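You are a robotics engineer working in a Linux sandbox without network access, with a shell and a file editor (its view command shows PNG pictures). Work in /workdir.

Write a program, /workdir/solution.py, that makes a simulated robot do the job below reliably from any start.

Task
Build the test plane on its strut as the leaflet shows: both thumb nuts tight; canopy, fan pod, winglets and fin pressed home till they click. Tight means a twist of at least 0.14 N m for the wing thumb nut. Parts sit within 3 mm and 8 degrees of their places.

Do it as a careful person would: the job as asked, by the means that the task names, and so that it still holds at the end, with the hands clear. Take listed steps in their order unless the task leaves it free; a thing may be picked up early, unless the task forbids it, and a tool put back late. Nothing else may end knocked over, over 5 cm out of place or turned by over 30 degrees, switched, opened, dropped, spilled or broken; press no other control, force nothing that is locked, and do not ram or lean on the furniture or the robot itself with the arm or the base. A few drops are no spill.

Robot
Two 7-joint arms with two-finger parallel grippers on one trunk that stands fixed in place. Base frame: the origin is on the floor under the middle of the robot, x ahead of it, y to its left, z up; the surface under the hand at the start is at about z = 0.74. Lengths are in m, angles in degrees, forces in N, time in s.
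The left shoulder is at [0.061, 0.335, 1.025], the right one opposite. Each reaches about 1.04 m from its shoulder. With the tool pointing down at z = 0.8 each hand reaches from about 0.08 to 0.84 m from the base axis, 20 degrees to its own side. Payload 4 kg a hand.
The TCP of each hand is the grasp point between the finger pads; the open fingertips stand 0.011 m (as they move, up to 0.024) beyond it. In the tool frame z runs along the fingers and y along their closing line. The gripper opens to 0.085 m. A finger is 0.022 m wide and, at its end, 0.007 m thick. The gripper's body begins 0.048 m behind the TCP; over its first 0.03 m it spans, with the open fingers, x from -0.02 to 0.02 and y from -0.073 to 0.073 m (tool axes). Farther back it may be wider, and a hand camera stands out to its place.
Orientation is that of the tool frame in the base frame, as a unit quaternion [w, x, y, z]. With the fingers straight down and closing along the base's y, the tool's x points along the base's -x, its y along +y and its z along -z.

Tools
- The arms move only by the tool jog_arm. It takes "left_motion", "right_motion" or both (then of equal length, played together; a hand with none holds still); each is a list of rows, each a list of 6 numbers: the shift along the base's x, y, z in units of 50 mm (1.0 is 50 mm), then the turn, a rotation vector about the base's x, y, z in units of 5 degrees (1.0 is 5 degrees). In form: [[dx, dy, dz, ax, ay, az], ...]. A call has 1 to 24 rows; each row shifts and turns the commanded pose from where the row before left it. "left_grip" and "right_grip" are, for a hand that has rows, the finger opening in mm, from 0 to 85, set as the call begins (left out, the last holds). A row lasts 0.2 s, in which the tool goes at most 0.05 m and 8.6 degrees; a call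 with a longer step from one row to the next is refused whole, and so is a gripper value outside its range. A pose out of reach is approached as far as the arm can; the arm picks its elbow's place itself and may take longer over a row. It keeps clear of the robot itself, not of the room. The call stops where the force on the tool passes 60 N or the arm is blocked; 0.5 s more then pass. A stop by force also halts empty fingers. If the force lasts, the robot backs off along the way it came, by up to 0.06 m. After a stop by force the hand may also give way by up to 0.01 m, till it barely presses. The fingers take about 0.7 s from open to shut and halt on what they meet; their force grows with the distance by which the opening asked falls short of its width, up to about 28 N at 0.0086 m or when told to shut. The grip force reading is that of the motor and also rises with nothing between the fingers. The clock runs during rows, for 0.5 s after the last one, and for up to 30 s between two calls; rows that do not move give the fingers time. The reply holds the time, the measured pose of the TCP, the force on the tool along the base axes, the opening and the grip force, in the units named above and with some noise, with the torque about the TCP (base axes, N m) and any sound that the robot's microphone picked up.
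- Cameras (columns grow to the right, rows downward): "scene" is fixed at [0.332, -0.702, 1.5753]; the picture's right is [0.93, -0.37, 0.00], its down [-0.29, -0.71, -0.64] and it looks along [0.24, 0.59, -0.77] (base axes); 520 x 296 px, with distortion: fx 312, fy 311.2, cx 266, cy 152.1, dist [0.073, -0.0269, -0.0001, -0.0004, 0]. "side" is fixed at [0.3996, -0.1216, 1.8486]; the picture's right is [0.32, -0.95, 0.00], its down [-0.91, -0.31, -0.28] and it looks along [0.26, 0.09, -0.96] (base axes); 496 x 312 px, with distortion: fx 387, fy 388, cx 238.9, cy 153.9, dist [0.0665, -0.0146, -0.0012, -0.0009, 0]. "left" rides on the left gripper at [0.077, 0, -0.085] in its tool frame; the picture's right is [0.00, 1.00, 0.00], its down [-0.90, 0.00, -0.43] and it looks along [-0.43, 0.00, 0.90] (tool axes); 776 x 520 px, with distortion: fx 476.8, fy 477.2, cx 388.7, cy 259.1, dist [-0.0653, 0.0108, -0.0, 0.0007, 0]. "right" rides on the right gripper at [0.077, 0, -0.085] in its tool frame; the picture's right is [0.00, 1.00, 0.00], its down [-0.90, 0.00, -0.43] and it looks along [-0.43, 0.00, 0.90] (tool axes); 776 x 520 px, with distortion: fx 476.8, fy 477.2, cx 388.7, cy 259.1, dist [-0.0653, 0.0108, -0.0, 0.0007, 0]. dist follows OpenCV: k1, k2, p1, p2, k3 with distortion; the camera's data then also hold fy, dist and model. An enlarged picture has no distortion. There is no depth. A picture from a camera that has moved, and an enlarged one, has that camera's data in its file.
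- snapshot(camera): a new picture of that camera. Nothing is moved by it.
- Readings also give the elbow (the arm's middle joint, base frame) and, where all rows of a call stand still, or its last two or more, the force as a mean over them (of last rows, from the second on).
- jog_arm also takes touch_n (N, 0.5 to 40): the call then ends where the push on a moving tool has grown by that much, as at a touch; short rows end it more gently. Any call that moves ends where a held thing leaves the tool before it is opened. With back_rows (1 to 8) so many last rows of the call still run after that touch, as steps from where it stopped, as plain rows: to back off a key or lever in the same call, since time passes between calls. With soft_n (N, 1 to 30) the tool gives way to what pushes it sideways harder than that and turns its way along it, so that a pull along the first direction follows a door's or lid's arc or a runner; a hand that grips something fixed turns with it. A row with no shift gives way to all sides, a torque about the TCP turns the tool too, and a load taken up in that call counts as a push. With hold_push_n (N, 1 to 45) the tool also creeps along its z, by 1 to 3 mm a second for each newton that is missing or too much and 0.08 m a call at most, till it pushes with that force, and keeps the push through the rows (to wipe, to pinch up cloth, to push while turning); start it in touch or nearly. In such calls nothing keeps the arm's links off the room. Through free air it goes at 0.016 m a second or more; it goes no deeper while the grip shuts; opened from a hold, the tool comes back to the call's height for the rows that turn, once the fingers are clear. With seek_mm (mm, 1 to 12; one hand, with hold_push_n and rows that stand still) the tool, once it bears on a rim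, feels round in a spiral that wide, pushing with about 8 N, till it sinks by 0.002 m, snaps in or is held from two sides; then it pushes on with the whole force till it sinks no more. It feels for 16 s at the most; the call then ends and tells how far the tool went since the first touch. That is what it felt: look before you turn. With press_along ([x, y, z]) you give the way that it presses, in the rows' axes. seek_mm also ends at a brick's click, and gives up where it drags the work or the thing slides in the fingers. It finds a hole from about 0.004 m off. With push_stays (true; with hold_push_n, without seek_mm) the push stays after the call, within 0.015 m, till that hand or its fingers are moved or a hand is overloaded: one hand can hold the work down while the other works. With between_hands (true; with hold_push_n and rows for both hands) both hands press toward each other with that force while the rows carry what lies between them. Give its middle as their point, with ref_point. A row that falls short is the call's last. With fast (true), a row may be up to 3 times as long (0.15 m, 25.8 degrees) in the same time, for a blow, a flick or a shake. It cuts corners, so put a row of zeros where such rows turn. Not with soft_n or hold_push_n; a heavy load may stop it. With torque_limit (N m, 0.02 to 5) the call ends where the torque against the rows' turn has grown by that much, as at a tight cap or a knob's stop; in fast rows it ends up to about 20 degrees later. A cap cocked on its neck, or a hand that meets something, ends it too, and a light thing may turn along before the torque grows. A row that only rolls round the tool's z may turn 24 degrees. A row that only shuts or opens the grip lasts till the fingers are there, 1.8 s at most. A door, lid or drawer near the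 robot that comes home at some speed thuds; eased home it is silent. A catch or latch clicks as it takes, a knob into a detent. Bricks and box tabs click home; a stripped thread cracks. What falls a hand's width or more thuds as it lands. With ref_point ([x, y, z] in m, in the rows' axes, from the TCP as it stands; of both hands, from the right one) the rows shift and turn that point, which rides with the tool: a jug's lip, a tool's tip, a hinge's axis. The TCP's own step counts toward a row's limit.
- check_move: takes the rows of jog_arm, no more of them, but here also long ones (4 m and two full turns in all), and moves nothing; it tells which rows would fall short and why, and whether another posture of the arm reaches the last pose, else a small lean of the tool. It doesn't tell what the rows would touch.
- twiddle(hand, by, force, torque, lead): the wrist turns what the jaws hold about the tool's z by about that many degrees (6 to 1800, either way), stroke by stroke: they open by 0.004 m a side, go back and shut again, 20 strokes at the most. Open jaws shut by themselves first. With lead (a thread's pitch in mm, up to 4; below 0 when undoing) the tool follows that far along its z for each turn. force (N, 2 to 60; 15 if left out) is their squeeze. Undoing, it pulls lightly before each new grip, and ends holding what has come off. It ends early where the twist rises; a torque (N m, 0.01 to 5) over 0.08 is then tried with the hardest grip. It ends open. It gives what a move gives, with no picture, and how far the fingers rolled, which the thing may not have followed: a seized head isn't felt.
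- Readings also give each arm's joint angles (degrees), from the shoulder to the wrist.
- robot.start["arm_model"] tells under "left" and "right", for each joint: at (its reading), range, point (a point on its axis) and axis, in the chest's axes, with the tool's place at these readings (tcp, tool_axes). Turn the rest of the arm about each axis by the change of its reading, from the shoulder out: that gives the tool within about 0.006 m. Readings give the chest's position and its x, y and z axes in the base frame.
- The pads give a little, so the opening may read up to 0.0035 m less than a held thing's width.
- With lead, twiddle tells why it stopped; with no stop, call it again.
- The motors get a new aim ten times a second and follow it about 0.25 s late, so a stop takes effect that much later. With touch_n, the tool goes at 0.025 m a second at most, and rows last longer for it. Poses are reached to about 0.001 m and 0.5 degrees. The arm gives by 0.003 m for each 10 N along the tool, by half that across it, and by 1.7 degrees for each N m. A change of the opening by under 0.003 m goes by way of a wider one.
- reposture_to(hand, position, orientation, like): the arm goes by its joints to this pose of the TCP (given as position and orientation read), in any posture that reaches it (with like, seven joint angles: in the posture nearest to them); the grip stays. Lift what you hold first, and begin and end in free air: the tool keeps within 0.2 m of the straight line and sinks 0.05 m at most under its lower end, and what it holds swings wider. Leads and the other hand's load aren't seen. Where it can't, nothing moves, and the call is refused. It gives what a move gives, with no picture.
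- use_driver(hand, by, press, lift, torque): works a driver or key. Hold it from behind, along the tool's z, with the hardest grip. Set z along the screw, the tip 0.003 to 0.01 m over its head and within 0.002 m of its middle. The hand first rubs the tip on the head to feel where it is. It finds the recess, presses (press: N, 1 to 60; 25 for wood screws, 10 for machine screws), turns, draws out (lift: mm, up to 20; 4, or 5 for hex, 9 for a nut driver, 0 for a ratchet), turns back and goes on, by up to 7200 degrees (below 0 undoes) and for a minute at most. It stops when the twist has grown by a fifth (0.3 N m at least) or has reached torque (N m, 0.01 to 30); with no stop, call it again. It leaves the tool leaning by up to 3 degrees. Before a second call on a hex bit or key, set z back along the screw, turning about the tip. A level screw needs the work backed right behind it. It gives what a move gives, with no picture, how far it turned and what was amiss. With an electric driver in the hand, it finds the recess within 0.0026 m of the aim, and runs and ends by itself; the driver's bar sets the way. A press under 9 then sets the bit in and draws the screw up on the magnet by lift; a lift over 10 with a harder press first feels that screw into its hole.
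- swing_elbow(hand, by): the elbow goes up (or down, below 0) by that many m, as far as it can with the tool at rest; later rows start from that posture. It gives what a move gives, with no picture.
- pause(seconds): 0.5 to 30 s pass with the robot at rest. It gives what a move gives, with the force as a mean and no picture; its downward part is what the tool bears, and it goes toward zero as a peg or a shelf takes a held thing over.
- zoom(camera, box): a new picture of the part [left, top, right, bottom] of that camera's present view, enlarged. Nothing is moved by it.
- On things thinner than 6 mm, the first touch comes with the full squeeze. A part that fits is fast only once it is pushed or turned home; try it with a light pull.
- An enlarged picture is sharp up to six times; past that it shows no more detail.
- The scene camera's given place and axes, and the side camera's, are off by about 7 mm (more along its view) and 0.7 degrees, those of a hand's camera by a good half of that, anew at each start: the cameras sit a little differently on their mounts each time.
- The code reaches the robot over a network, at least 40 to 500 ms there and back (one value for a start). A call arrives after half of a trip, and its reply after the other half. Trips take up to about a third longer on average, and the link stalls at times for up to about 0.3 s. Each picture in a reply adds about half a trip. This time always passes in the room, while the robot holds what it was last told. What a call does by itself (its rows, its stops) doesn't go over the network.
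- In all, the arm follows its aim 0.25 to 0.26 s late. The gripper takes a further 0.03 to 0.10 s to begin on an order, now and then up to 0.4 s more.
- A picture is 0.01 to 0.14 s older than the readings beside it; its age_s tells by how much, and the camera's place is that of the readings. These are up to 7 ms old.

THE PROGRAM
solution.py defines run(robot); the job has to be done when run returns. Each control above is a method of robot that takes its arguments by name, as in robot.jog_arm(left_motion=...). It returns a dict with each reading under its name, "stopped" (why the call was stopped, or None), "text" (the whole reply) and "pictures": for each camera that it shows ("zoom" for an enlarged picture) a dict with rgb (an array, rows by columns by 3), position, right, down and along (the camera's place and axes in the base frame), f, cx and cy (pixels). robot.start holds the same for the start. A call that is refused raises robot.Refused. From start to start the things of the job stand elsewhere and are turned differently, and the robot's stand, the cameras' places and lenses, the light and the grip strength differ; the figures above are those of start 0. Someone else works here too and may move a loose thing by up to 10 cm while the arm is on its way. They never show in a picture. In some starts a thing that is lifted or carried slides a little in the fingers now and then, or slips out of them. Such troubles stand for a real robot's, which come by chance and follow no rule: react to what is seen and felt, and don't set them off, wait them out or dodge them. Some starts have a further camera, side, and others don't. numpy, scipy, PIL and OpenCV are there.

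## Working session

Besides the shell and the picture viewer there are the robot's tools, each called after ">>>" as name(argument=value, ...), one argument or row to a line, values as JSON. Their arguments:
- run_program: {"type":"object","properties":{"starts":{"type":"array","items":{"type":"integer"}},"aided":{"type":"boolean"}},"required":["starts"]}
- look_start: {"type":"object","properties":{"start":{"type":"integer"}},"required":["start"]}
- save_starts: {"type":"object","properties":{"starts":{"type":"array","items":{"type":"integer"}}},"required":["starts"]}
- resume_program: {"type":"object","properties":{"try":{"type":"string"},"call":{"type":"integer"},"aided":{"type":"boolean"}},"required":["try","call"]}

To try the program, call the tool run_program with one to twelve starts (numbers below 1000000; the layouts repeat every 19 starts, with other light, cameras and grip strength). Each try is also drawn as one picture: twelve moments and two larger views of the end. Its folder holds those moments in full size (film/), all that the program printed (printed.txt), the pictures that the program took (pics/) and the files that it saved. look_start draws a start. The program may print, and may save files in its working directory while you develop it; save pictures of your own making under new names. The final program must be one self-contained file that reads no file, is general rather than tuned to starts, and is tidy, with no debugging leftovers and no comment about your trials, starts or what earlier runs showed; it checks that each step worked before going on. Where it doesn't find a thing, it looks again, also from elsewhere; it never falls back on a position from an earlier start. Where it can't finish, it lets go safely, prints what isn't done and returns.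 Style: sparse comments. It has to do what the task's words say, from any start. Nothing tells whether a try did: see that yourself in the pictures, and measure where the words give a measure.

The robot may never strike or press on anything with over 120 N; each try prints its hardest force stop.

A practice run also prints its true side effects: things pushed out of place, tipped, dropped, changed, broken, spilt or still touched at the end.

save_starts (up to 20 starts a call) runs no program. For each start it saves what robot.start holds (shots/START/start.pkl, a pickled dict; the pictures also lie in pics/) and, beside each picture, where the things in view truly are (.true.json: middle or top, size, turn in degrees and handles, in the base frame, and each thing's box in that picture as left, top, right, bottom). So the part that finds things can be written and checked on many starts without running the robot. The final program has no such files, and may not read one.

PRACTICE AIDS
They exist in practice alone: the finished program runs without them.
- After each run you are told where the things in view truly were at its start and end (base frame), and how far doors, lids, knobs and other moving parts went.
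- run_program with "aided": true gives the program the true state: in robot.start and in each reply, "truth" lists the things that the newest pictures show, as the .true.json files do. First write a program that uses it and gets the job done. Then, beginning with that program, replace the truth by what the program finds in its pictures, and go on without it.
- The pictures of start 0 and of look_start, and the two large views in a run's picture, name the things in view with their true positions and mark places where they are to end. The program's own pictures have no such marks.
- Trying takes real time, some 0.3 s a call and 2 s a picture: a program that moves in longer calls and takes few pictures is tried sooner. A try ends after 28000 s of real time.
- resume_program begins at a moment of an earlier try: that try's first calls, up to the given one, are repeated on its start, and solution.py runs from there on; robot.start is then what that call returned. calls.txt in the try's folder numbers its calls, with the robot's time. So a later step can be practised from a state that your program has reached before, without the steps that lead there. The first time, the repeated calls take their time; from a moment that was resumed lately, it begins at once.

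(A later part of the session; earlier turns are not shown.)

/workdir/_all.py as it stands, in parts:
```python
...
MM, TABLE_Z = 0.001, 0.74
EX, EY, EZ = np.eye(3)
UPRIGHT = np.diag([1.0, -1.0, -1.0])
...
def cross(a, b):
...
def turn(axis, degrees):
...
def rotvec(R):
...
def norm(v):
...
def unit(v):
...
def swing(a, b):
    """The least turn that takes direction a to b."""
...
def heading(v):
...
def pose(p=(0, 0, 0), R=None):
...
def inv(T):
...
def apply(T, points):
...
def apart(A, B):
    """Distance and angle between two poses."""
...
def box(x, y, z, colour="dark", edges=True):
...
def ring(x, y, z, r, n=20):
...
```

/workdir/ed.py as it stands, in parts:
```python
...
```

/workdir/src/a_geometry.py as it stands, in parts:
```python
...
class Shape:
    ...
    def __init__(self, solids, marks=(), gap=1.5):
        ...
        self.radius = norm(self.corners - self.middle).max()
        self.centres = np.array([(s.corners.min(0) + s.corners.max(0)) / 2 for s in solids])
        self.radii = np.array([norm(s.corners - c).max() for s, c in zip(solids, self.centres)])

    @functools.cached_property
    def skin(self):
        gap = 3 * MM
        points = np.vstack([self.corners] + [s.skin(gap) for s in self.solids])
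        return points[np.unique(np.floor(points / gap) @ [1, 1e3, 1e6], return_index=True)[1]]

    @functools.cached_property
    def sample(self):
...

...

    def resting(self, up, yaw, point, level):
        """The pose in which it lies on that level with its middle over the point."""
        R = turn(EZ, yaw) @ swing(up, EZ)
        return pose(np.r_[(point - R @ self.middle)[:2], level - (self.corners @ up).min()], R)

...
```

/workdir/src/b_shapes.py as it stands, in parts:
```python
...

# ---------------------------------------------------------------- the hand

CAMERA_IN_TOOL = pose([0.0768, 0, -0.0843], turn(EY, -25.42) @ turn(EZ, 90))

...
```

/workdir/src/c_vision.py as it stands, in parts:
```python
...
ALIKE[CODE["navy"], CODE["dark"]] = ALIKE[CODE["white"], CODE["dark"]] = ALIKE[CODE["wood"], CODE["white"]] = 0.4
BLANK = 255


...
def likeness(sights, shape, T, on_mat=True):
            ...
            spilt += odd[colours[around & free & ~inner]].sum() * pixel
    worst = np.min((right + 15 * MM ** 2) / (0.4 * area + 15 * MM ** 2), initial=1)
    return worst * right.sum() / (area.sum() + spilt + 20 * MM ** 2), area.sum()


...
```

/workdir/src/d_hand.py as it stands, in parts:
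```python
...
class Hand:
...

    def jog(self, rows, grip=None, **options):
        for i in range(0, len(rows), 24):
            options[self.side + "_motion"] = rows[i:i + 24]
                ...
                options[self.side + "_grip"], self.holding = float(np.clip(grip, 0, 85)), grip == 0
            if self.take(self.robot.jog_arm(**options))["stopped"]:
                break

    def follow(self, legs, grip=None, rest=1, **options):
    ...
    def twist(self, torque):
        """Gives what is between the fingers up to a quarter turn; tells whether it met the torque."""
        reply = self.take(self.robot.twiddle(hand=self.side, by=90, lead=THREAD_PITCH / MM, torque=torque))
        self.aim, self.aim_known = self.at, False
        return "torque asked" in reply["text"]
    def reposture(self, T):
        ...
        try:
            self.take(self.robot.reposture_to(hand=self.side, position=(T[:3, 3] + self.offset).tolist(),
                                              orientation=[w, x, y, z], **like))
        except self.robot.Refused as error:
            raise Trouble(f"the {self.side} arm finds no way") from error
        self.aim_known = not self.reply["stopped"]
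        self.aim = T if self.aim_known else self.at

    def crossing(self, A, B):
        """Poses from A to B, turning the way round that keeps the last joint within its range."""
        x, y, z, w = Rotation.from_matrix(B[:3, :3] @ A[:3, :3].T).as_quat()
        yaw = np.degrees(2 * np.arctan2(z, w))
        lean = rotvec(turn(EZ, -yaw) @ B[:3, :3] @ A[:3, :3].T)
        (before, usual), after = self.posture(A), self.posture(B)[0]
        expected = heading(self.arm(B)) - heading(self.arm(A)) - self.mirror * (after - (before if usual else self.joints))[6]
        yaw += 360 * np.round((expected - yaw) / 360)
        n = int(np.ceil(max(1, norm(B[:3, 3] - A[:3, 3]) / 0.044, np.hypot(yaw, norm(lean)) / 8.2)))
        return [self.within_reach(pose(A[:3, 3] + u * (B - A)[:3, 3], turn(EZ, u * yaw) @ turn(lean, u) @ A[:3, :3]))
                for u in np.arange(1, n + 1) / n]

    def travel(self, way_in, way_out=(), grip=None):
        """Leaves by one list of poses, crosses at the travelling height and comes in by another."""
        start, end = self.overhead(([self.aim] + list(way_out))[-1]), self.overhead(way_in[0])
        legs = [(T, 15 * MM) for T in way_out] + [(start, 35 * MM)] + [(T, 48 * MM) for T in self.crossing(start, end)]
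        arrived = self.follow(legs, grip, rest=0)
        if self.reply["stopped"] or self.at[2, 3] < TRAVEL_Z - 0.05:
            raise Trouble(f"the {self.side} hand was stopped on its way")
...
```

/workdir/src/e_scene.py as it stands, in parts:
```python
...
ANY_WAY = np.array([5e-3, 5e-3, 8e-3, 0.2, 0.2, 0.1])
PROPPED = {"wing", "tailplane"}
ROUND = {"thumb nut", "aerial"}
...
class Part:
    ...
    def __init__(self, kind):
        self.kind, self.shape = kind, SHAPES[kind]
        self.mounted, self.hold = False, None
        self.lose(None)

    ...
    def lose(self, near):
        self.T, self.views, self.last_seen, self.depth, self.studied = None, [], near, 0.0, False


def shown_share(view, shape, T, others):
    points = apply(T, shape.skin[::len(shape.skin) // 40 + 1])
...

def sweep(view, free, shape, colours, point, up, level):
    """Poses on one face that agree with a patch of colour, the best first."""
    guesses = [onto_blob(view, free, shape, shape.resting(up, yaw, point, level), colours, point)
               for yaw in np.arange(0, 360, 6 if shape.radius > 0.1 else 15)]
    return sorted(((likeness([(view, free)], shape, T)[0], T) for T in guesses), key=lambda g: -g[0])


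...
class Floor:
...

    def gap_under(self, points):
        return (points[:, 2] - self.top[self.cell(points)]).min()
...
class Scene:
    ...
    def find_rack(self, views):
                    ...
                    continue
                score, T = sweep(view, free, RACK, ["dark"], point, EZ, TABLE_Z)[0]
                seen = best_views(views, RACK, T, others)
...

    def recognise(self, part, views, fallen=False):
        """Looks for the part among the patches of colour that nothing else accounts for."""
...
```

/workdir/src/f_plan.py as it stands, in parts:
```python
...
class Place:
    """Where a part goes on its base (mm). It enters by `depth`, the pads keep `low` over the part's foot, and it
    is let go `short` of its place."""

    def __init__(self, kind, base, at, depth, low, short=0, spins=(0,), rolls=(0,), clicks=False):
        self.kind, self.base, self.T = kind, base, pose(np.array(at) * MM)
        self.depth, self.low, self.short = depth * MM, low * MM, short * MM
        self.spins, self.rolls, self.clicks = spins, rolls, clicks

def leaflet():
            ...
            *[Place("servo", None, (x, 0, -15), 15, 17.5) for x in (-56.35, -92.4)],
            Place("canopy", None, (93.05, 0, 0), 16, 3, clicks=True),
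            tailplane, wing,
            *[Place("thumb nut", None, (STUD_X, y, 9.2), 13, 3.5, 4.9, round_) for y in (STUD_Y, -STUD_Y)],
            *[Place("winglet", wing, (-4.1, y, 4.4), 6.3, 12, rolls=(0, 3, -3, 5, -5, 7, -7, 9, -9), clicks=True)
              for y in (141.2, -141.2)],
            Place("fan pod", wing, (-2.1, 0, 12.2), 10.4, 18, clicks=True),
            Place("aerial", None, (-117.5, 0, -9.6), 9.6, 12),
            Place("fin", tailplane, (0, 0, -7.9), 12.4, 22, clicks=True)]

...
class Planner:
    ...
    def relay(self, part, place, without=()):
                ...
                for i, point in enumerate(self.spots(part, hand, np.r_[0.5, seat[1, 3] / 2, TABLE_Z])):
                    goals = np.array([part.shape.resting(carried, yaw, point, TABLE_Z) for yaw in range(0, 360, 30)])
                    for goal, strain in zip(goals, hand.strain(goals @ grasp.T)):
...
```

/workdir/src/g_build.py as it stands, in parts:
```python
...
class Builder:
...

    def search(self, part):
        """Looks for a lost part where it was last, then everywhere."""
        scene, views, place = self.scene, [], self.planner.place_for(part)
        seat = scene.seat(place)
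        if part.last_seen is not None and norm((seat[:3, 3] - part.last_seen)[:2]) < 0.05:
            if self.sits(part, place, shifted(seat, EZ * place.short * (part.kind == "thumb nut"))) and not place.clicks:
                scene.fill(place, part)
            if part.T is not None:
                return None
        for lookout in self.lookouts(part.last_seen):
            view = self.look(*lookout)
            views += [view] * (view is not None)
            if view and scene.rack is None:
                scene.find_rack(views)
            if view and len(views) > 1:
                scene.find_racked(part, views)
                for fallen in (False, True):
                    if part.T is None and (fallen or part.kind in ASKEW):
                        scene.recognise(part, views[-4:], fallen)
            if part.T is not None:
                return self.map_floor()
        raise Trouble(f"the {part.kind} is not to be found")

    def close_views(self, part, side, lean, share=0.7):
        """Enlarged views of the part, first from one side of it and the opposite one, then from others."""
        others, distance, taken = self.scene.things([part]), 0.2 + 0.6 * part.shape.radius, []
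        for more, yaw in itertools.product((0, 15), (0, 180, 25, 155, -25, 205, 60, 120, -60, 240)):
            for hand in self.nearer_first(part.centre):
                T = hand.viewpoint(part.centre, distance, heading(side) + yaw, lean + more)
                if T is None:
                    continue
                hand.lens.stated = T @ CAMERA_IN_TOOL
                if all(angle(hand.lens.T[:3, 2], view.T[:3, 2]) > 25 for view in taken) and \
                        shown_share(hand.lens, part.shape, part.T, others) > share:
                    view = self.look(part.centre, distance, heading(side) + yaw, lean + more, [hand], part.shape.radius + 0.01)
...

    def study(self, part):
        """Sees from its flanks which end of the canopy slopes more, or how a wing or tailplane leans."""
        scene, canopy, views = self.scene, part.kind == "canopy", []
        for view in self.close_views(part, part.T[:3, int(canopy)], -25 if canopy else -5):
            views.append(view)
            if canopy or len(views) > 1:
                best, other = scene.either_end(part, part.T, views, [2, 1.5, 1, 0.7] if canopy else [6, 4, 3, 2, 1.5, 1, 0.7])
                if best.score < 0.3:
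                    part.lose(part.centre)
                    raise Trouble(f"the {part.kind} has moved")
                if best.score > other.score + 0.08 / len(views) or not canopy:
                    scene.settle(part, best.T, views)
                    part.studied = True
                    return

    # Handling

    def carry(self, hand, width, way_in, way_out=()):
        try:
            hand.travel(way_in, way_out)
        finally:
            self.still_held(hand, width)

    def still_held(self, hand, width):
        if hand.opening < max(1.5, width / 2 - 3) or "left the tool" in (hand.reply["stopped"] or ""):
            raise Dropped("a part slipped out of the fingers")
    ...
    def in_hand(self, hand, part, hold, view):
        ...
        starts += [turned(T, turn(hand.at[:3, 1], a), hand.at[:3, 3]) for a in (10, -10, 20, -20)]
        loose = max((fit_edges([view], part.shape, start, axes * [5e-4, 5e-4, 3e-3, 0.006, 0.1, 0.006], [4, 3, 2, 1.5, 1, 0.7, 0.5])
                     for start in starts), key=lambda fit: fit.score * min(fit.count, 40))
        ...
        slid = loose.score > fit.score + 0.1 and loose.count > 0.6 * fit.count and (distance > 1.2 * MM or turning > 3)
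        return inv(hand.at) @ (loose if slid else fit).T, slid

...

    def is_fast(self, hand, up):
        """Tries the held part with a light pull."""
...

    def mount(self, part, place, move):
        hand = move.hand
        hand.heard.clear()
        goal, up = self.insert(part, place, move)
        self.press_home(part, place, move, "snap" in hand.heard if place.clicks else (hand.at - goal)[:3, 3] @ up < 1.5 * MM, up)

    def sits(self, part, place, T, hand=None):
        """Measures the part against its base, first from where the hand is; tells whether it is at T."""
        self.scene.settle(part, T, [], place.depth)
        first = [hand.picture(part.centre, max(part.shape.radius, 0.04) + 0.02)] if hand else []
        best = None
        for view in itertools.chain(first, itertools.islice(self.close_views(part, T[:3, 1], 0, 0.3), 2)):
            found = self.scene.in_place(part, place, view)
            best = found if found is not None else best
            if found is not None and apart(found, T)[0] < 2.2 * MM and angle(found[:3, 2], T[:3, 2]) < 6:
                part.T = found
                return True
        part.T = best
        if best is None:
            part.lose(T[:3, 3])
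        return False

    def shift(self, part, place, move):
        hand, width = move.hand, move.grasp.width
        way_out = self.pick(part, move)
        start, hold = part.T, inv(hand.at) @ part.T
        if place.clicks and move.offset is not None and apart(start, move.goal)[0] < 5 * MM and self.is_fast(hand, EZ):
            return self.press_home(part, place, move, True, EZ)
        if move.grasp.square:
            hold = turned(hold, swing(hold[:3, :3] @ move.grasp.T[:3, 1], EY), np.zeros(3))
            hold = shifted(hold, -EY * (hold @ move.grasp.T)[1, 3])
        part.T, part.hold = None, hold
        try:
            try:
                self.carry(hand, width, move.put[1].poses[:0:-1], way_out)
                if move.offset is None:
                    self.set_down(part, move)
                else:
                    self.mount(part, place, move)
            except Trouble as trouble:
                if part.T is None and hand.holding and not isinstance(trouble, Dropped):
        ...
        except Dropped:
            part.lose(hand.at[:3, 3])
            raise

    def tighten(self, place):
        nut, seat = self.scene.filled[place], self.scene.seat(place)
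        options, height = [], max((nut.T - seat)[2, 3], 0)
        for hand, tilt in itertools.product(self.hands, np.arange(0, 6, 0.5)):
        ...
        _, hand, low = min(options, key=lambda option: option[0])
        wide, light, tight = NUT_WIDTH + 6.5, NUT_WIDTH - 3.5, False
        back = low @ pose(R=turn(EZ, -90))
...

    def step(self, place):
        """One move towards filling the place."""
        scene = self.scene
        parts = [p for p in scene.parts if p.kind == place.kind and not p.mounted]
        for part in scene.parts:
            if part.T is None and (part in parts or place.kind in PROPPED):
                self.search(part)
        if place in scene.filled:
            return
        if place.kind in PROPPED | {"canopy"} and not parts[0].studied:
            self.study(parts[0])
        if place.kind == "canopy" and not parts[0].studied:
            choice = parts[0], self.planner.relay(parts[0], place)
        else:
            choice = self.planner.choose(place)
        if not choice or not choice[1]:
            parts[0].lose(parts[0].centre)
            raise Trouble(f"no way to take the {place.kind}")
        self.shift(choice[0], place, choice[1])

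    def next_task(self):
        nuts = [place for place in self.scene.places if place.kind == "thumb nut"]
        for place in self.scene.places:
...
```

```bash
cd /workdir && cp -r src old/src_024 && cat > e9.py <<'EOF'
from ed import *
# A
sub('src/c_vision.py','''    worst = np.min((right + 15 * MM ** 2) / (0.4 * area + 15 * MM ** 2), initial=1)
''','''    worst = np.min((right + 15 * MM ** 2) / (0.4 * area + 15 * MM ** 2), initial=1) if on_mat else 1
''')
sub('src/e_scene.py','''        self.T, self.views, self.last_seen, self.depth, self.studied = None, [], near, 0.0, False
''','''        self.T, self.views, self.last_seen, self.depth = None, [], near, 0.0
        self.studied = self.sought = False
''')
# B
cut('src/d_hand.py','    def crossing(self, A, B):','    def travel(','''    def crossing(self, A, B):
        """Poses from A to B, turning the way round that keeps the last joint within its range. The tool's lean
        turns along, so that a load stays level, if the wrist allows."""
        first, last = (rotvec(swing(-EZ, T[:3, 2])) for T in (A, B))
        start, end = (heading(turn(lean, -1) @ T[:3, 0]) for lean, T in ((first, A), (last, B)))
        (before, usual), after = self.posture(A), self.posture(B)[0]
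        expected = heading(self.arm(B)) - heading(self.arm(A)) - self.mirror * (after - (before if usual else self.joints))[6]
        yaw = end - start + 360 * np.round((expected - end + start) / 360)
        for along in (yaw, 0):
            change = turn(EZ, -along) @ last - first
            n = int(np.ceil(max(1, norm(B[:3, 3] - A[:3, 3]) / 0.044, np.hypot(yaw, norm(change)) / 8)))
            route = [self.within_reach(pose(A[:3, 3] + u * (B - A)[:3, 3], turn(turn(EZ, u * along) @ (first + u * change), 1)
                                            @ turn(EZ, start + u * yaw) @ UPRIGHT)) for u in np.arange(1, n + 1) / n]
            if self.posture(np.array(route))[1].all():
                break
        return route

''')
sub('src/d_hand.py','''            if self.take(self.robot.jog_arm(**options))["stopped"]:
                break
''','''            if self.call("jog_arm", **options)["stopped"]:
                break
''')
sub('src/d_hand.py','''    def jog(self, rows, grip=None, **options):
''','''    def call(self, control, **arguments):
        try:
            return self.take(getattr(self.robot, control)(**arguments))
        except self.robot.Refused as error:
            self.aim, self.aim_known = self.at, False
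            raise Trouble(f"the {self.side} arm refuses: {error}") from error

    def jog(self, rows, grip=None, **options):
''')
sub('src/d_hand.py','''        reply = self.take(self.robot.twiddle(hand=self.side, by=90, lead=THREAD_PITCH / MM, torque=torque))
''','''        reply = self.call("twiddle", hand=self.side, by=90, lead=THREAD_PITCH / MM, torque=torque)
''')
cut('src/d_hand.py','''        try:
            self.take(self.robot.reposture_to(''','        self.aim_known = not self.reply','''        self.call("reposture_to", hand=self.side, position=(T[:3, 3] + self.offset).tolist(), orientation=[w, x, y, z], **like)
''')
# C
cut('src/g_build.py','''        loose = max((fit_edges(''','        return inv(hand.at) @ (loose','''        slack = axes * [5e-4, 5e-4, 5e-4, 0.006, 0.1, 0.006]
        loose = max((fit_edges([view], part.shape, start, np.c_[slack, 3e-3 * np.eye(6)[2]], [4, 3, 2, 1.5, 1, 0.7, 0.5])
                     for start in starts), key=lambda fit: fit.score * min(fit.count, 40))
        slid = (loose.score > max(fit.score + 0.1, 0.7) and loose.count >= 25
                and (apply(fit.T - loose.T, part.shape.middle)[2] > 1.5 * MM or apart(fit.T, loose.T)[1] > 3))
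''')
EOF
python3 e9.py; grep -n "refus\|Refus" runs/024_start26/* -r | head; sed -n '/#11[0-9]/,$p' runs/024_start26/log.txt | cut -c1-220 | tail -32; tail -5 runs/024_start26/calls.txt | cut -c1-400
```

```text
runs/024_start26/solution.py:750:        except self.robot.Refused as error:
runs/024_start26/solution.py:1837:    except (Trouble, robot.Refused) as error:
runs/024_start26/solution.py:1850:    def __init__(s,r): s.r=r; s.start=r.start; s.Refused=r.Refused
#152 t397 jog_ r touch_n=1.5 motion=7 -> [ 705.4 -316.3  766.8] tilt40 F [0.4, -0.2, 1.4] w12.0 J [ -3. -61.] stopped in row 7 (right hand): TOUCH; 
#153 t398 jog_ r motion=1 grip=26.0 -> [ 705.4 -316.3  766.7] tilt40 F [-0.4, 0.3, 0.2] w26.0 J [ -3. -61.]
#154 t400 jog_ r motion=6 -> [ 700.2 -360.9  819.9] tilt40 F [0.9, 1.0, -0.4] w26.7 J [ -2. -62.]
#155 picture v155 zoom
   fit check servo score 0.95 n219 moved [-0.5  0.2  0. ] [-0.  -0.  -0.3]
   alike 0.91 431
!! TROUBLE the right arm finds no way
!! step the right arm finds no way
-- state 155
== MOVE servo right relay w12 sqTrue tilt 40/40 cost 1.8 from [ 706.6 -303.1  740.5] [-96.3   0.   -0. ] to [ 460. -180.  740.] [60.  0.  0.]
#156 t408 jog_ r motion=6 grip=26.0 -> [ 700.8 -359.6  970.6] tilt40 F [-0.2, 0.0, -0.7] w26.0 J [ -1. -73.]
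#157 t410 jog_ r motion=6 -> [ 700.1 -360.6  819.5] tilt40 F [1.0, -0.8, -0.3] w26.0 J [ -2. -62.]
#158 picture v158 zoom
   fit check servo score 0.95 n219 moved [0.3 0.  0. ] [-0.  0.  0.]
   alike 0.91 429
#159 t418 jog_ r touch_n=4 motion=9 -> [ 705.  -319.2  770.2] tilt40 F [0.5, 1.0, -0.6] w26.0 J [ -3. -61.]
#160 t419 jog_ r touch_n=4 motion=2 -> [ 705.3 -316.   766.3] tilt40 F [0.7, 0.1, -0.1] w26.0 J [ -3. -61.]
#161 t420 jog_ r motion=3 grip=0.0 -> [ 705.3 -316.3  766.4] tilt40 F [0.4, -0.3, 1.7] w11.9 J [ -3. -61.]
#162 t425 jog_ r motion=24 -> [ 643.4 -301.5  969.3] tilt40 F [-0.3, -0.2, -0.3] w11.9 J [-41. -63.] right hand out of reach, approached as far as the arm can: row 16 (row 16: joint 6 at its end (1 is at the shoulder); s
#163 t426 jog_ r motion=6 -> [ 636.  -298.1  969.4] tilt39 F [-0.8, -0.5, 0.0] w11.9 J [-33. -59.] right hand out of reach, approached as far as the arm can: row 1 (row 1: joint 6 at its end (1 is at the shoulder); short
#165 t428 jog_ r motion=7 -> [ 725.1 -351.4  969.8] tilt40 F [0.6, 0.0, -0.6] w11.9 J [-31. -86.]
#166 t431 repo r  -> [ 725.5 -350.5  970.2] tilt40 F [0.2, 1.1, 0.2] w11.9 J [ -0. -78.]
#167 t433 jog_ r motion=10 -> [ 705.5 -315.7  775. ] tilt40 F [-0.7, -0.1, 0.3] w11.9 J [ -2. -61.]
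#168 t434 jog_ r touch_n=2 motion=1 -> [ 705.7 -315.8  772.8] tilt40 F [0.0, 0.6, 0.2] w11.9 J [ -2. -61.]
#169 t436 jog_ r touch_n=1.5 motion=7 -> [ 705.6 -315.8  766.4] tilt40 F [0.4, -0.9, -0.1] w11.9 J [ -2. -61.] stopped in row 7 (right hand): TOUCH; 
#170 t438 jog_ r motion=1 grip=26.0 -> [ 705.6 -315.8  766.4] tilt40 F [-0.3, -0.2, -0.4] w26.0 J [ -2. -61.]
#171 t440 jog_ r motion=6 -> [ 701.3 -360.6  819.8] tilt40 F [0.2, 0.0, -0.1] w26.0 J [ -2. -62.]
#172 picture v172 zoom
   fit check servo score 0.94 n217 moved [-0.4  0.4  0. ] [-0.  0.  0.]
   alike 0.91 432
!! TROUBLE the right arm finds no way
!! step the right arm finds no way
165 434.2 s jog_arm
166 436.2 s jog_arm
167 437.7 s jog_arm
168 439.6 s jog_arm
169 439.8 s zoom
```

```bash
cd /workdir && cat > e10.py <<'EOF'
from ed import *
# geometry helpers
cut('src/a_geometry.py','''    @functools.cached_property
    def rests(self):''','    def resting(','''    @functools.cached_property
    def pieces(self):
        return [Shape([solid]) for solid in self.solids]

''')
sub('src/a_geometry.py','''        self.centres = np.array(''','''        self.colour = max(solids, key=lambda solid: solid.hull.volume).colour
        self.centres = np.array(''')
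sub('src/a_geometry.py','''    @functools.cached_property
    def pieces(self):''','''    @functools.cached_property
    def size(self):
        """The mean area of its outline."""
        return ConvexHull(self.corners).area / 4

    @functools.cached_property
    def pieces(self):''')
sub('src/c_vision.py','''BLANK = 255
''','''KIN = [{"dark", "navy"}, {"red", "orange"}, {"orange", "yellow", "wood"}, {"green"}, {"white", "wood"}]
BLANK = 255
''')
sub('src/e_scene.py','''def sweep(view, free, shape, colours, point, up, level):
    """Poses on one face that agree with a patch of colour, the best first."""
    guesses = [onto_blob(view, free, shape, shape.resting(up, yaw, point, level), colours, point)
               for yaw in np.arange(0, 360, 6 if shape.radius > 0.1 else 15)]
    return sorted(((likeness([(view, free)], shape, T)[0], T) for T in guesses), key=lambda g: -g[0])
''','''def sweep(view, free, shape, colours, point):
    """The upright pose that agrees best with a patch of colour, after its score."""
    guesses = [onto_blob(view, free, shape, shape.resting(EZ, yaw, point), colours, point)
               for yaw in np.arange(0, 360, 6 if shape.radius > 0.1 else 15)]
    return max(((likeness([(view, free)], shape, T)[0], T) for T in guesses), key=lambda guess: guess[0])


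def attitudes(step):
    """Turns that cover all ways of lying."""
    tilts = np.arange(0, 181, 30)
    return [turn(EZ, yaw) @ turn(EX, tilt) @ turn(EZ, spin) for tilt in tilts for yaw in range(0, 360, step)
            for spin in np.linspace(0, 360, [1, 8, 12, 12, 12, 8, 1][tilt // 30], endpoint=False)]
''')
sub('src/a_geometry.py','''    def resting(self, up, yaw, point, level):
        """The pose in which it lies on that level with its middle over the point."""''','''    def resting(self, up, yaw, point):
        """The pose in which it lies on the table with its middle over the point."""''')
sub('src/a_geometry.py','level - (self.corners @ up).min()','TABLE_Z - (self.corners @ up).min()')
sub('src/f_plan.py','resting(carried, yaw, point, TABLE_Z)','resting(carried, yaw, point)')
sub('src/e_scene.py','sweep(view, free, RACK, ["dark"], point, EZ, TABLE_Z)[0]','sweep(view, free, RACK, ["dark"], point)')
sub('src/e_scene.py','''    def gap_under(self, points):''','''    def on_mat(self, point):
        i, j = self.cell(point)
        return self.bare[i - 8:i + 9, j - 8:j + 9].any()

    def gap_under(self, points):''')
cut('src/e_scene.py','    def recognise(self',None,'''    def recognise(self, part, views):
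        """Looks for the part, upright on the mat, among the patches of colour that nothing else accounts for."""
        shape, others = part.shape, self.things([part])
        colours = {s.colour for s in shape.solids}
        free = {view: view.uncovered(others) for view in views}
        seeds = [(abs(np.log(area / shape.size)), view, point) for view in views
                 for area, point in blobs(view, free[view], colours, TABLE_Z + 12 * MM)
                 if 0.25 < area / shape.size < 2.5 and norm(point - self.plane[:3, 3]) < KIT_RADIUS]
        best, tried = (0, None), []
        for _, view, point in sorted(seeds, key=lambda seed: seed[0]):
            if sum(norm(point - p) < 0.02 for p in tried) > 1 or best[0] > 1.4:
                continue
            tried.append(point)
            score, T = sweep(view, free[view], shape, colours, point)
            if score > 0.4:
                seen = best_views(views, shape, T, others)
                reaches = [12, 9, 6, 4, 3, 2, 1.5, 1] if part.kind in PROPPED else [4, 3, 2, 1.5, 1]
                fit = self.either_end(part, T, seen, reaches)[0]
                alike = likeness([(v, free[v]) for v in seen], shape, fit.T)[0]
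                if alike > 0.6 and alike + fit.score > best[0]:
                    best = alike + fit.score, fit.T
        if best[0] > 1.0:
            self.settle(part, best[1], views)

    def sights(self, part, views, level):
        """The views with their pixels in which nothing else can hide the part at that level, or be taken for it."""
        kin = set().union(*(group for group in KIN if part.shape.colour in group))
        covers = [(piece, T) for shape, T in self.things([part]) for piece in shape.pieces
                  if piece.colour in kin or apply(T, piece.corners)[:, 2].max() > level]
        return [(view, view.uncovered(covers)) for view in views]

    def sightings(self, part, views):
        """Points at which two views see an unexplained patch of the part's colour, the likeliest first."""
        shape, found, points = part.shape, [], []
        for level in (TABLE_Z, np.inf):
            rays = [(view.T[:3, 3], point - view.T[:3, 3], area / shape.size) for view, free in self.sights(part, views, level)
                    for area, point in blobs(view, free, [shape.colour], TABLE_Z, False) if 0.12 < area / shape.size < 5]
            for (a, u, size_a), (b, v, size_b) in itertools.combinations(rays, 2):
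                if norm(a - b) > 0.04 and angle(u, v) > 12:
                    s, t = np.linalg.lstsq(np.c_[u, -v], b - a, rcond=None)[0]
                    point, miss = (a + s * u + b + t * v) / 2, norm(a + s * u - b - t * v) / (0.3 * shape.radius + 2 * MM)
                    if miss < 1 and TABLE_Z - 5 * MM < point[2] < 0.89 and self.floor.on_mat(point):
                        found.append((miss + np.abs(np.log([size_a * s * s, size_b * t * t])).sum(), point))
        for _, point in sorted(found, key=lambda pair: pair[0]):
            if all(norm(point - other) > 0.6 * shape.radius for other in points):
                points.append(point)
        return points

    def guesses(self, part, point, views):
        """The poses at the point, in any attitude, that agree best with the views, each after its score."""
        shape, found = part.shape, []
        centre = np.vstack([piece.skin for piece in shape.pieces if piece.colour == shape.colour]).mean(0)
        poses = [pose(point - R @ centre, R) for R in attitudes(10 if shape.radius > 0.06 else 20)]
        depths = [TABLE_Z - apply(T, shape.corners)[:, 2].min() for T in poses]
        poses = [shifted(T, EZ * max(depth, 0)) for T, depth in zip(poses, depths) if depth < 4 * MM + 0.3 * shape.radius]
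        sights = self.sights(part, best_views(views, shape, poses[0], self.things([part]), 3), point[2]) if poses else []
        for score, T in sorted(((likeness(sights, shape, T, False)[0], T) for T in poses), key=lambda guess: -guess[0])[:150]:
            if all(turning(part.kind, T, other) > 25 for _, other in found):
                found.append((score, T))
        return found[:14]

    def identify(self, part, guesses, views):
        """Settles how the part lies from close views, if one of the guesses or of their quarter turns fits."""
        shape, others = part.shape, self.things([part])
        sights = self.sights(part, views, apply(guesses[0], shape.middle)[2])
        reaches = [max(shape.radius / MM * share, 2) for share in (0.25, 0.2, 0.14, 0.1, 0.06, 0.03)] + [1.5, 1, 0.7]

        def rated(T):
            fit = fit_edges(views, shape, T, FALLEN, reaches, others)
            sunk = max(TABLE_Z - 1.5 * MM - apply(fit.T, shape.corners)[:, 2].min(), 0)
            return fit.score + likeness(sights, shape, fit.T, False)[0] - 50 * sunk + 0.02 * (fit.T[2, 2] > 0.99), fit.T

        best = max(map(rated, guesses), key=lambda pair: pair[0])
        turns = [best[1] @ turned(pose(), R, shape.middle) for R in Rotation.create_group("O").as_matrix()]
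        merit, T = max([best] + [rated(T) for T in turns if likeness(sights, shape, T, False)[0] > 0.45], key=lambda pair: pair[0])
        T = max((T @ twin for twin in twins(part.kind)), key=lambda T: T[2, 2])
        if T[2, 2] > 0.995 and T[2, 3] < TABLE_Z + 2 * MM:
            T = self.refit(part, shape.landed(T, EZ), views, [1.5, 1, 0.7]).T
        if merit > 1.2:
            self.settle(part, T, views)
''')
sub('src/e_scene.py','''PROPPED = {''','''FALLEN = np.repeat([5e-3, 0.2], 3)
PROPPED = {''')
sub('src/e_scene.py','''def shown_share(''','''def twins(kind):
    """The turns about its length after which a part has the same outline."""
    step = {"nose weight": 90, "battery": 180, "receiver": 180, "tailplane": 180}.get(kind, 360)
    return [turned(pose(), turn(EX, a), SHAPES[kind].middle) for a in range(0, 360, step)]


def turning(kind, A, B):
    return angle(A[:3, 2], B[:3, 2]) if kind in ROUND else apart(A, B)[1]


def shown_share(''')
sub('src/e_scene.py','''        self.mounted, self.hold = False, None
''','''        self.mounted, self.fell, self.hold = False, False, None
''')
# search
cut('src/g_build.py','    def search(self, part):','    def close_views(','''    def search(self, part):
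        """Looks for a lost part where it was last, then everywhere."""
        scene, views, tried, near = self.scene, [], [], part.last_seen
        place = self.planner.place_for(part)
        seat = scene.seat(place)
        if near is not None and norm((seat[:3, 3] - near)[:2]) < 0.05 and place is self.next_task()[1]:
            self.finish(part, place, shifted(seat, EZ * place.short * (part.kind == "thumb nut")))
        for lookout in self.lookouts(near):
            if part.T is not None:
                return self.map_floor()
            view = self.look(*lookout)
            views += [view] * (view is not None)
            if view and scene.rack is None:
                scene.find_rack(views)
            if view and len(views) > 1:
                scene.find_racked(part, views)
                if part.T is None and part.kind in PROPPED and not part.fell:
                    scene.recognise(part, views[-4:])
                for point in scene.sightings(part, views[-4:])[:3]:
                    if part.T is None and sum(norm(point - other) < 0.015 for other in tried) < 2:
                        tried.append(point)
                        self.examine(part, scene.guesses(part, point, views[-4:]))
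        part.sought = part.T is None

    def examine(self, part, guesses):
        """Takes close views of what may be the part."""
        if guesses and guesses[0][0] > 0.45:
            part.T = guesses[0][1]
            views = list(itertools.islice(self.close_views(part, EY, -5, 0.5), 2))
            part.T = None
            if len(views) > 1:
                self.scene.identify(part, [T for _, T in guesses], views)

''')
EOF
python3 e10.py; python3 - <<'EOF'
import sys; sys.path.insert(0,'/workdir')
from dev import *
print({k:s.colour for k,s in SHAPES.items()})
print(len(attitudes(20)))
EOF
```

```text
{'nose weight': 'yellow', 'battery': 'yellow', 'receiver': 'green', 'servo': 'dark', 'canopy': 'navy', 'tailplane': 'orange', 'wing': 'white', 'thumb nut': 'red', 'winglet': 'red', 'fan pod': 'dark', 'aerial': 'dark', 'fin': 'navy'}
972
```

```bash
cd /workdir && grep -h -o 'heard: [a-z ]*' runs/*/log.txt | sed 's/ stopped.*//' | sort | uniq -c; grep -n '== MOVE\|heard' runs/024_start29/log.txt | cut -c1-200 | grep -B1 heard | cut -c1-170; grep -n -A28 'MOVE winglet.*roll9' runs/024_start19/log.txt | head -50 | cut -c1-190
```

```text
      8 heard: snap
      4 heard: snap hardest press of base
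      1 heard: thud
216:== MOVE canopy left mount roll0 w38 sqTrue tilt 0/0 cost 0.0 from [386.5 164.4 740.1] [-73.1   0.   -0. ] to [624.5 132.9 819.8] [90.  0.  0.]
235:#138 t361 jog_ l touch_n=4 motion=10 -> [624.9 133.7 846.5] tilt0 F [1.4, -0.6, -1.9] w38.7 J [   2. -108.] heard: snap stopped in row 10 (left hand): TOUCH; 
--
489:== MOVE winglet right mount roll0 w4 sqTrue tilt 0/0 cost 0.1 from [ 672.4 -235.7  751.4] [90.  0. -0.] to [483.1  38.8 825.1] [90.2 -0.1 -0. ]
507:#314 t852 jog_ r touch_n=4 motion=6 -> [483.7  33.2 864.1] tilt0 F [-1.1, -1.8, 1.9] w4.1 J [-11.  43.] heard: snap
519:== MOVE winglet left mount roll0 w4 sqTrue tilt 30/30 cost 1.7 from [ 628.9 -235.6  751.4] [90.  0. -0.] to [765.5  39.7 825.2] [90.2 -0.1 -0. ]
538:#331 t893 jog_ l hold_push_n=10 press_along=[0.0, 0.0, -1.0] motion=6 -> [765.8  42.2 861.7] tilt30 F [-1.7, 0.3, 9.8] w3.9 J [-5. 82.] heard: snap
550:== MOVE fan pod right mount roll0 w30 sqTrue tilt 0/0 cost 0.1 from [556.  -79.4 740.3] [-41.1  -0.    0. ] to [624.3  41.2 832.9] [90.2 -0.1 -0. ]
569:#348 t934 jog_ r touch_n=4 motion=7 -> [624.6  39.  880.1] tilt0 F [-0.3, -0.7, -0.1] w29.5 J [-1. 57.] heard: snap stopped in row 7 (right hand): TOUCH; 
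--
609:== MOVE fin right mount roll0 w4 sqTrue tilt 0/0 cost 0.0 from [ 584.4 -235.6  745.2] [90.  0. -0.] to [ 624.7 -140.9  812.8] [90.1  0.1 -0. ]
626:#377 t990 jog_ r touch_n=4 motion=8 -> [ 625.1 -146.1  865.7] tilt0 F [1.1, -1.2, 0.1] w3.9 J [-3. 70.] heard: snap stopped in row 8 (right hand): TOUCH; 
629:== MOVE winglet right mount roll9 w4 sqTrue tilt 60/61 cost 5.0 from [ 679.9 -284.7  751.3] [90. -0. -0.] to [816.   -9.8 824.8] [90.1 -0.4 -8.9]
630-#396 t982 jog_ r motion=10 grip=18.0 -> [ 681.6 -361.7  969.4] tilt60 F [0.5, -0.8, -0.2] w17.9 J [-33. 107.]
631-#397 t985 repo r  -> [ 679.2 -363.7  969.6] tilt60 F [0.3, 0.4, 0.0] w17.9 J [ -0. 115.]
632-#398 t987 jog_ r motion=7 -> [ 680.6 -364.   816.7] tilt60 F [-0.2, -0.5, 1.7] w17.9 J [  1. 127.]
633-#399 picture v399 zoom
634-   fit check winglet score 0.87 n105 moved [-0.2  0.1  0. ] [-0.1 -0.  -0. ]
635-   alike 0.83 139
636-#400 t993 jog_ r touch_n=4 motion=9 -> [ 679.  -307.   784.5] tilt60 F [0.3, -0.7, 0.3] w17.9 J [ -1. 131.]
637-#401 t994 jog_ r touch_n=4 motion=2 -> [ 678.9 -302.8  782.4] tilt60 F [0.1, 0.5, 0.3] w17.9 J [ -1. 131.]
638-#402 t994 jog_ r motion=1 -> [ 679.2 -303.1  782.9] tilt60 F [0.4, -0.3, 0.1] w17.9 J [ -1. 131.]
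639-#403 t996 jog_ r motion=3 grip=0.0 -> [ 679.7 -303.3  783.1] tilt60 F [-0.3, 0.4, 0.2] w4.3 J [ -1. 131.]
640-#404 t1000 jog_ r motion=14 -> [791.7 -28.7 968.3] tilt61 F [0.7, 0.5, -1.1] w4.3 J [ -4. 102.]
641-#405 t1001 jog_ r motion=5 -> [810.1 -28.  880.3] tilt61 F [-0.5, 0.3, 0.0] w4.3 J [ -5. 105.]
642-#406 picture v406 zoom
643-   fit in_hand winglet score 0.24 n13 moved [ 0.2 -0.   0.3] [-0. -0.  0.]
644-   hold winglet !! SLID [-6.9 -1.7  4.3] [-0.1 -1.9 -0. ] true ([-1.2, -0.2, -0.5], 9, 9)
645-   fit aligned wing score 0.69 n60 moved [-1.   0.2 -0. ] [-0.  -0.  -0.1]
646-#407 t1002 jog_ r motion=1 -> [809.7 -30.5 870.7] tilt62 F [0.8, -0.1, -0.8] w4.3 J [ -6. 106.]
647-#408 t1004 jog_ r touch_n=4 motion=6 -> [811.2 -29.9 860.6] tilt63 F [0.4, 0.1, -0.1] w4.3 J [ -6. 106.]
648-#409 t1006 jog_ r hold_push_n=10 press_along=[0.15, 0.01, -0.99] motion=6 -> [811.7 -29.1 855. ] tilt63 F [-6.2, -0.9, 8.6] w4.3 J [ -6. 104.]
649-#410 t1007 jog_ r touch_n=3 motion=11 -> [811.8 -29.  855.7] tilt63 F [-2.3, -0.3, 3.0] w4.3 J [ -6. 103.] stopped in row 2 (right hand): TOUCH; 
650-#411 t1008 jog_ r motion=2 -> [811.5 -29.4 855.5] tilt63 F [-2.1, 1.9, 3.4] w4.3 J [ -6. 106.]
651-#412 t1010 jog_ r hold_push_n=18 press_along=[0.15, 0.01, -0.99] motion=6 -> [811.7 -28.8 854.9] tilt63 F [-11.7, -1.9, 17.7] w4.3 J [ -6. 104.]
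652-#413 t1011 jog_ r touch_n=3 motion=11 -> [811.6 -29.2 855.4] tilt63 F [-2.2, 0.3, 1.9] w4.3 J [ -7. 105.] stopped in row 2 (right hand): TOUCH; 
653-#414 t1012 jog_ r motion=2 -> [811.2 -29.6 855.4] tilt63 F [0.2, 3.1, 1.8] w4.3 J [ -7. 107.]
654-#415 t1013 jog_ r hold_push_n=26 press_along=[0.15, 0.01, -0.99] motion=6 -> [812.  -29.2 854.3] tilt64 F [-14.3, -2.0, 23.8] w4.3 J [ -7. 104.]
655-#416 t1014 jog_ r touch_n=3 motion=11 -> [811.5 -29.4 855.3] tilt64 F [-1.6, 0.2, 2.0] w4.3 J [ -8. 106.] stopped in row 2 (right hand): TOUCH; 
656-#417 t1015 jog_ r motion=2 -> [811.1 -29.4 855.2] tilt63 F [0.4, 1.7, 3.4] w4.3 J [ -8. 106.]
657-#418 t1016 jog_ r motion=1 grip=12.0 -> [810.2 -30.2 853.6] tilt63 F [0.0, 0.7, -0.3] w11.9 J [ -8. 107.]
```

```bash
cd /workdir && cat > l1.py <<'EOF'
from dev import *
ims=[]
for folder in ['024_start19','024_start21','024_start26','024_start29']:
    F=pk(f'runs/{folder}/fits.pk')
    for kind in ('battery','receiver'):
        fs=[f for f in F if f[1]==kind and f[4]=='check']
        if fs:
            f=fs[0]; v=run_view(folder,f[0]); h=SHAPES[kind].corners[:,2].max()
            ims.append(rect(v,f[3]@pose([0,0,h]),(-25,25) if kind=='battery' else (-14,14),(-14,14),0.1,5,1.1))
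stack(ims,cols=4)
EOF
python3 l1.py
```

```text
(no output)
```

View /workdir/pics/m.png

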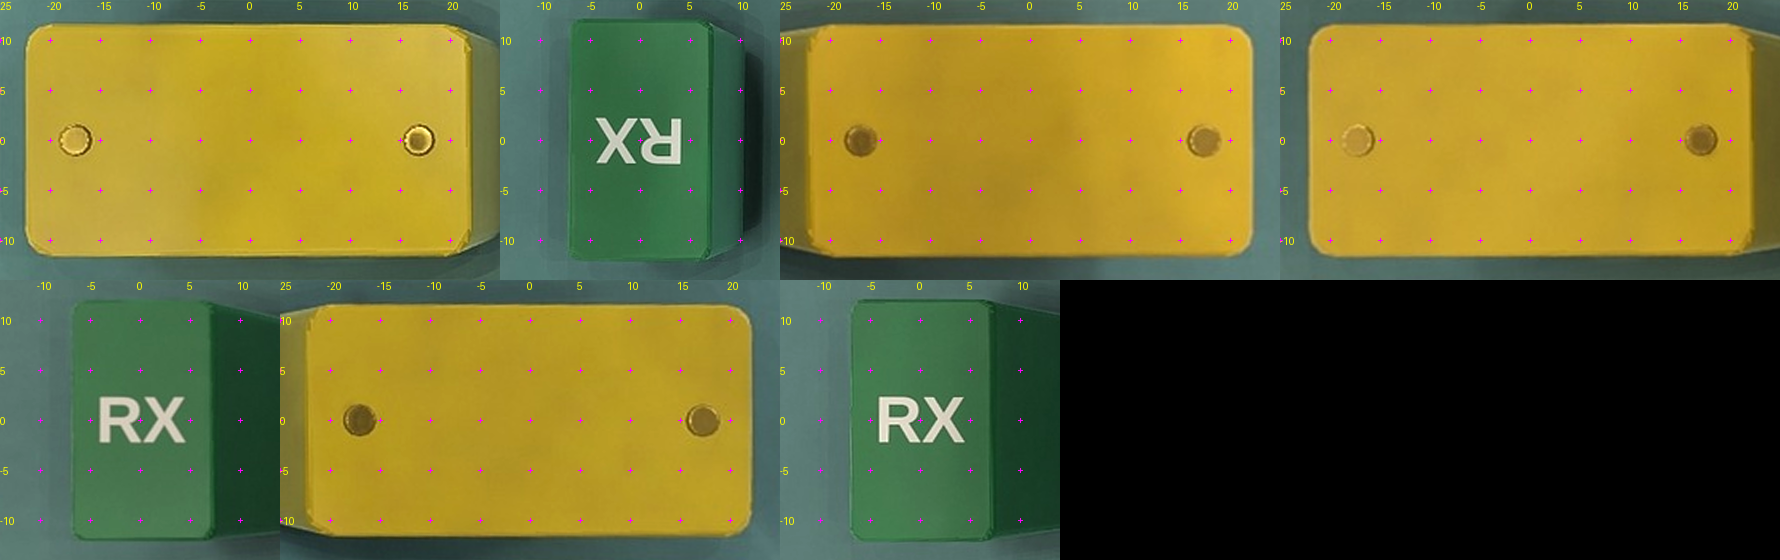

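```bash
cd /workdir && cat > e11.py <<'EOF'
from ed import *
sub('src/b_shapes.py','''

# ---------------------------------------------------------------- the hand''','''# Only these marks tell the top of a brick from its bottom.
LABELS = {"battery": Shape([box(1, 1, 1, edges=False)], [(ring(x, 0, 29.5, 1.55, 12), EZ) for x in (17.2, -17.2)]),
          "receiver": Shape([box(1, 1, 1, edges=False)], [(oblong(0, 0, 29.6, 2.5, 1.3), EZ)], 0.5)}


# ---------------------------------------------------------------- the hand''')
sub('src/b_shapes.py','''}

# Only these''','''}
# Only these''') if '}\n\n# Only these' in open('src/b_shapes.py').read() else None
sub('src/f_plan.py','''    is let go `short` of its place."""

    def __init__(self, kind, base, at, depth, low, short=0, spins=(0,), rolls=(0,), clicks=False):''','''    is let go `short` of its place. A part that clicks can be pressed at the point `press`."""

    def __init__(self, kind, base, at, depth, low, short=0, spins=(0,), rolls=(0,), press=None):''')
sub('src/f_plan.py','self.spins, self.rolls, self.clicks = spins, rolls, clicks','self.spins, self.rolls, self.press, self.clicks = spins, rolls, press, press is not None')
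sub('src/f_plan.py','16, 3, clicks=True)','16, 3, press=(0, 0, 23))')
sub('src/f_plan.py','9, -9), clicks=True)','9, -9), press=(-12.5, 0, 38.1))')
sub('src/f_plan.py','18, clicks=True)','18, press=(-2, 0, 46))')
sub('src/f_plan.py','22, clicks=True)','22, press=(-12, 0, 68.5))')
cut('src/g_build.py','    def is_fast(self','    def sits(self','''    def mount(self, part, place, move):
        hand = move.hand
        goal, up = self.insert(part, place, move)
        if place.clicks:
            self.push_till_click(hand, -up, (10, 16))
        elif (hand.at - goal)[:3, 3] @ up > 1.5 * MM:
            hand.push(-up, 8)
        self.leave(hand, move.put[0])
        if not self.finish(part, place, heading(move.offset[:3, 0]), hand):
            raise Trouble(f"the {part.kind} is not home")

    def clicked(self):
        return any("snap" in hand.heard for hand in self.hands)

    def push_till_click(self, hand, direction, forces):
        start = hand.at
        for force in forces:
            if not self.clicked() and (hand.at - start)[:3, 3] @ direction < 0.012:
                hand.push(direction, force)

    def over(self, point, opening):
        """The hand that gets its fingertips to the point with the least lean, and its pose."""
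        options = []
        for hand, tilt in itertools.product(self.hands, np.arange(0, 25, 0.5)):
            arm = point - hand.shoulder
            R = turn(unit(cross(arm, EZ)), tilt) @ turn(EZ, heading(arm)) @ UPRIGHT
            T = pose(point - tip_beyond(opening) * MM * R[:, 2], R)
            options.append((hand.strain(T) + tilt, hand, T))
        return min(options, key=lambda option: option[0])[1:]

    def press(self, point):
        """Presses on the point with the fingertips until there is a click."""
        hand, T = self.over(point, 1)
        self.use(hand).travel([hand.within_reach(shifted(T, 12 * MM * EZ), 3 * MM)], grip=1)
        if not hand.line(shifted(T, -4 * MM * EZ), 2 * MM, touch_n=2):
            self.push_till_click(hand, -EZ, (10, 18, 26))
        hand.line(hand.within_reach(shifted(hand.at, 0.05 * EZ)))

    def finish(self, part, place, spin=0, hand=None):
        """Makes sure that a part that was let go at its place is home; tells whether it is."""
        T = shifted(self.scene.seat(place), EZ * place.short * (part.kind == "thumb nut")) @ pose(R=turn(EZ, spin))
        home = (place.clicks and self.clicked()) or self.sits(part, place, T, hand)
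        if place.clicks:
            if not self.clicked() and part.T is not None:
                self.press(apply(part.T, np.array(place.press) * MM))
            home = self.clicked()
            if home:
                self.scene.settle(part, T, [], place.depth)
        if home:
            self.scene.fill(place, part)
            for hand in self.hands:
                hand.heard.clear()
        return home

''')
sub('src/g_build.py','''            self.finish(part, place, shifted(seat, EZ * place.short * (part.kind == "thumb nut")))
''','''            self.finish(part, place)
''')
sub('src/g_build.py','''        if place.clicks and move.offset is not None and apart(start, move.goal)[0] < 5 * MM and self.is_fast(hand, EZ):
            return self.press_home(part, place, move, True, EZ)
''','')
sub('src/g_build.py','''            part.lose(hand.at[:3, 3])
            raise
''','''            part.lose(hand.at[:3, 3])
            part.fell = True
            raise
''')
cut('src/g_build.py','''        options, height = [], max((nut.T''','''        wide, light, tight =''','''        height = max((nut.T - seat)[2, 3], 0)
        hand, T = self.over(seat[:3, 3] + (5.5 * MM + height) * EZ, NUT_WIDTH)
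        low = shifted(T, -height * EZ)
''')
cut('src/g_build.py','    def study(self, part):','    # Handling','''    def study(self, part):
        """Sees from its flanks which end of the canopy slopes more, or how a wing or tailplane leans."""
        scene, canopy, views = self.scene, part.kind == "canopy", []
        for view in self.close_views(part, part.T[:3, int(canopy)], -25 if canopy else -5):
            views.append(view)
            if canopy or len(views) > 1:
                best, other = scene.either_end(part, part.T, views, [2, 1.5, 1, 0.7] if canopy else [6, 4, 3, 2, 1.5, 1, 0.7])
                if best.score < 0.3:
                    part.lose(part.centre)
                    raise Trouble(f"the {part.kind} has moved")
                if best.score > other.score + 0.08 / len(views) or not canopy:
                    scene.settle(part, best.T, views)
                    part.studied = True
                    return

    def find_top(self, part):
        """Sees by its label which way up a fallen brick is."""
        for view in self.close_views(part, part.T[:3, 2] + 0.01 * EX, -25 * (abs(part.T[2, 2]) < 0.7)):
            for T, other in itertools.permutations(part.T @ twin for twin in twins(part.kind)):
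                label = find_edges(view, LABELS[part.kind], T, 0.7 * MM, self.scene.things([part]))
                if label and len(label["at"]) > 10 and unit(view.T[:3, 3] - part.centre) @ T[:3, 2] > 0.5:
                    part.T, part.studied = T if label["strength"].mean() > 0.3 else other, True
                    return

''')
cut('src/g_build.py','    def step(self, place):','    def next_task','''    def step(self, place):
        """One move towards filling the place."""
        scene = self.scene
        parts = [p for p in scene.parts if p.kind == place.kind and not p.mounted]
        for part in scene.parts:
            if part.T is None and (not part.sought or part is parts[0] and all(p.T is None for p in parts)):
                self.search(part)
        if place in scene.filled:
            return
        part = next((p for p in parts if p.T is not None), None)
        if part is None:
            raise Trouble(f"the {place.kind} is not to be found")
        doubtful = part.kind == "canopy" or (part.kind in LABELS and part.fell)
        if not part.studied and (doubtful or part.kind in PROPPED):
            (self.find_top if part.kind in LABELS else self.study)(part)
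        choice = (part, self.planner.relay(part, place)) if doubtful and not part.studied else self.planner.choose(place)
        if not choice or not choice[1]:
            part.lose(part.centre)
            raise Trouble(f"no way to take the {place.kind}")
        self.shift(choice[0], place, choice[1])

''')
EOF
python3 e11.py; cat > l2.py <<'EOF'
from dev import *
for folder in sorted(glob.glob('runs/02[0-4]*')):
    folder=folder[5:]
    if not os.path.exists(f'runs/{folder}/fits.pk'): continue
    F=pk(f'runs/{folder}/fits.pk')
    for kind in ('battery','receiver'):
        for f in [f for f in F if f[1]==kind and f[4] in('check',)]:
            v=run_view(folder,f[0]); out=[]
            for d in (0,7,-7):
                e=find_edges(v,LABELS[kind],f[3]@pose([0,d*MM,0]),0.7*MM); out.append(e and (len(e['at']),round(e['strength'].mean(),2)))
            print(folder,kind,out)
EOF
python3 l2.py
```

```text
020_start3 battery [(24, np.float32(0.97)), (24, np.float32(0.02)), (24, np.float32(0.01))]
020_start3 receiver [(30, np.float32(0.75)), (30, np.float32(0.02)), (30, np.float32(0.01))]
024_start19 battery [(24, np.float32(1.0)), (24, np.float32(0.02)), (24, np.float32(0.03))]
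024_start19 receiver [(30, np.float32(0.78)), (30, np.float32(0.04)), (30, np.float32(0.02))]
024_start21 battery [(24, np.float32(1.0)), (24, np.float32(0.03)), (24, np.float32(0.04))]
024_start21 battery [(24, np.float32(0.29)), (24, np.float32(0.2)), (24, np.float32(0.16))]
024_start21 battery [(24, np.float32(0.56)), (24, np.float32(0.3)), (24, np.float32(0.27))]
024_start26 battery [(24, np.float32(0.97)), (24, np.float32(0.05)), (24, np.float32(0.05))]
024_start26 receiver [(30, np.float32(0.74)), (30, np.float32(0.01)), (30, np.float32(0.0))]
024_start29 battery [(24, np.float32(1.0)), (24, np.float32(0.06)), (24, np.float32(0.06))]
024_start29 receiver [(30, np.float32(0.8)), (30, np.float32(0.02)), (30, np.float32(0.01))]
```

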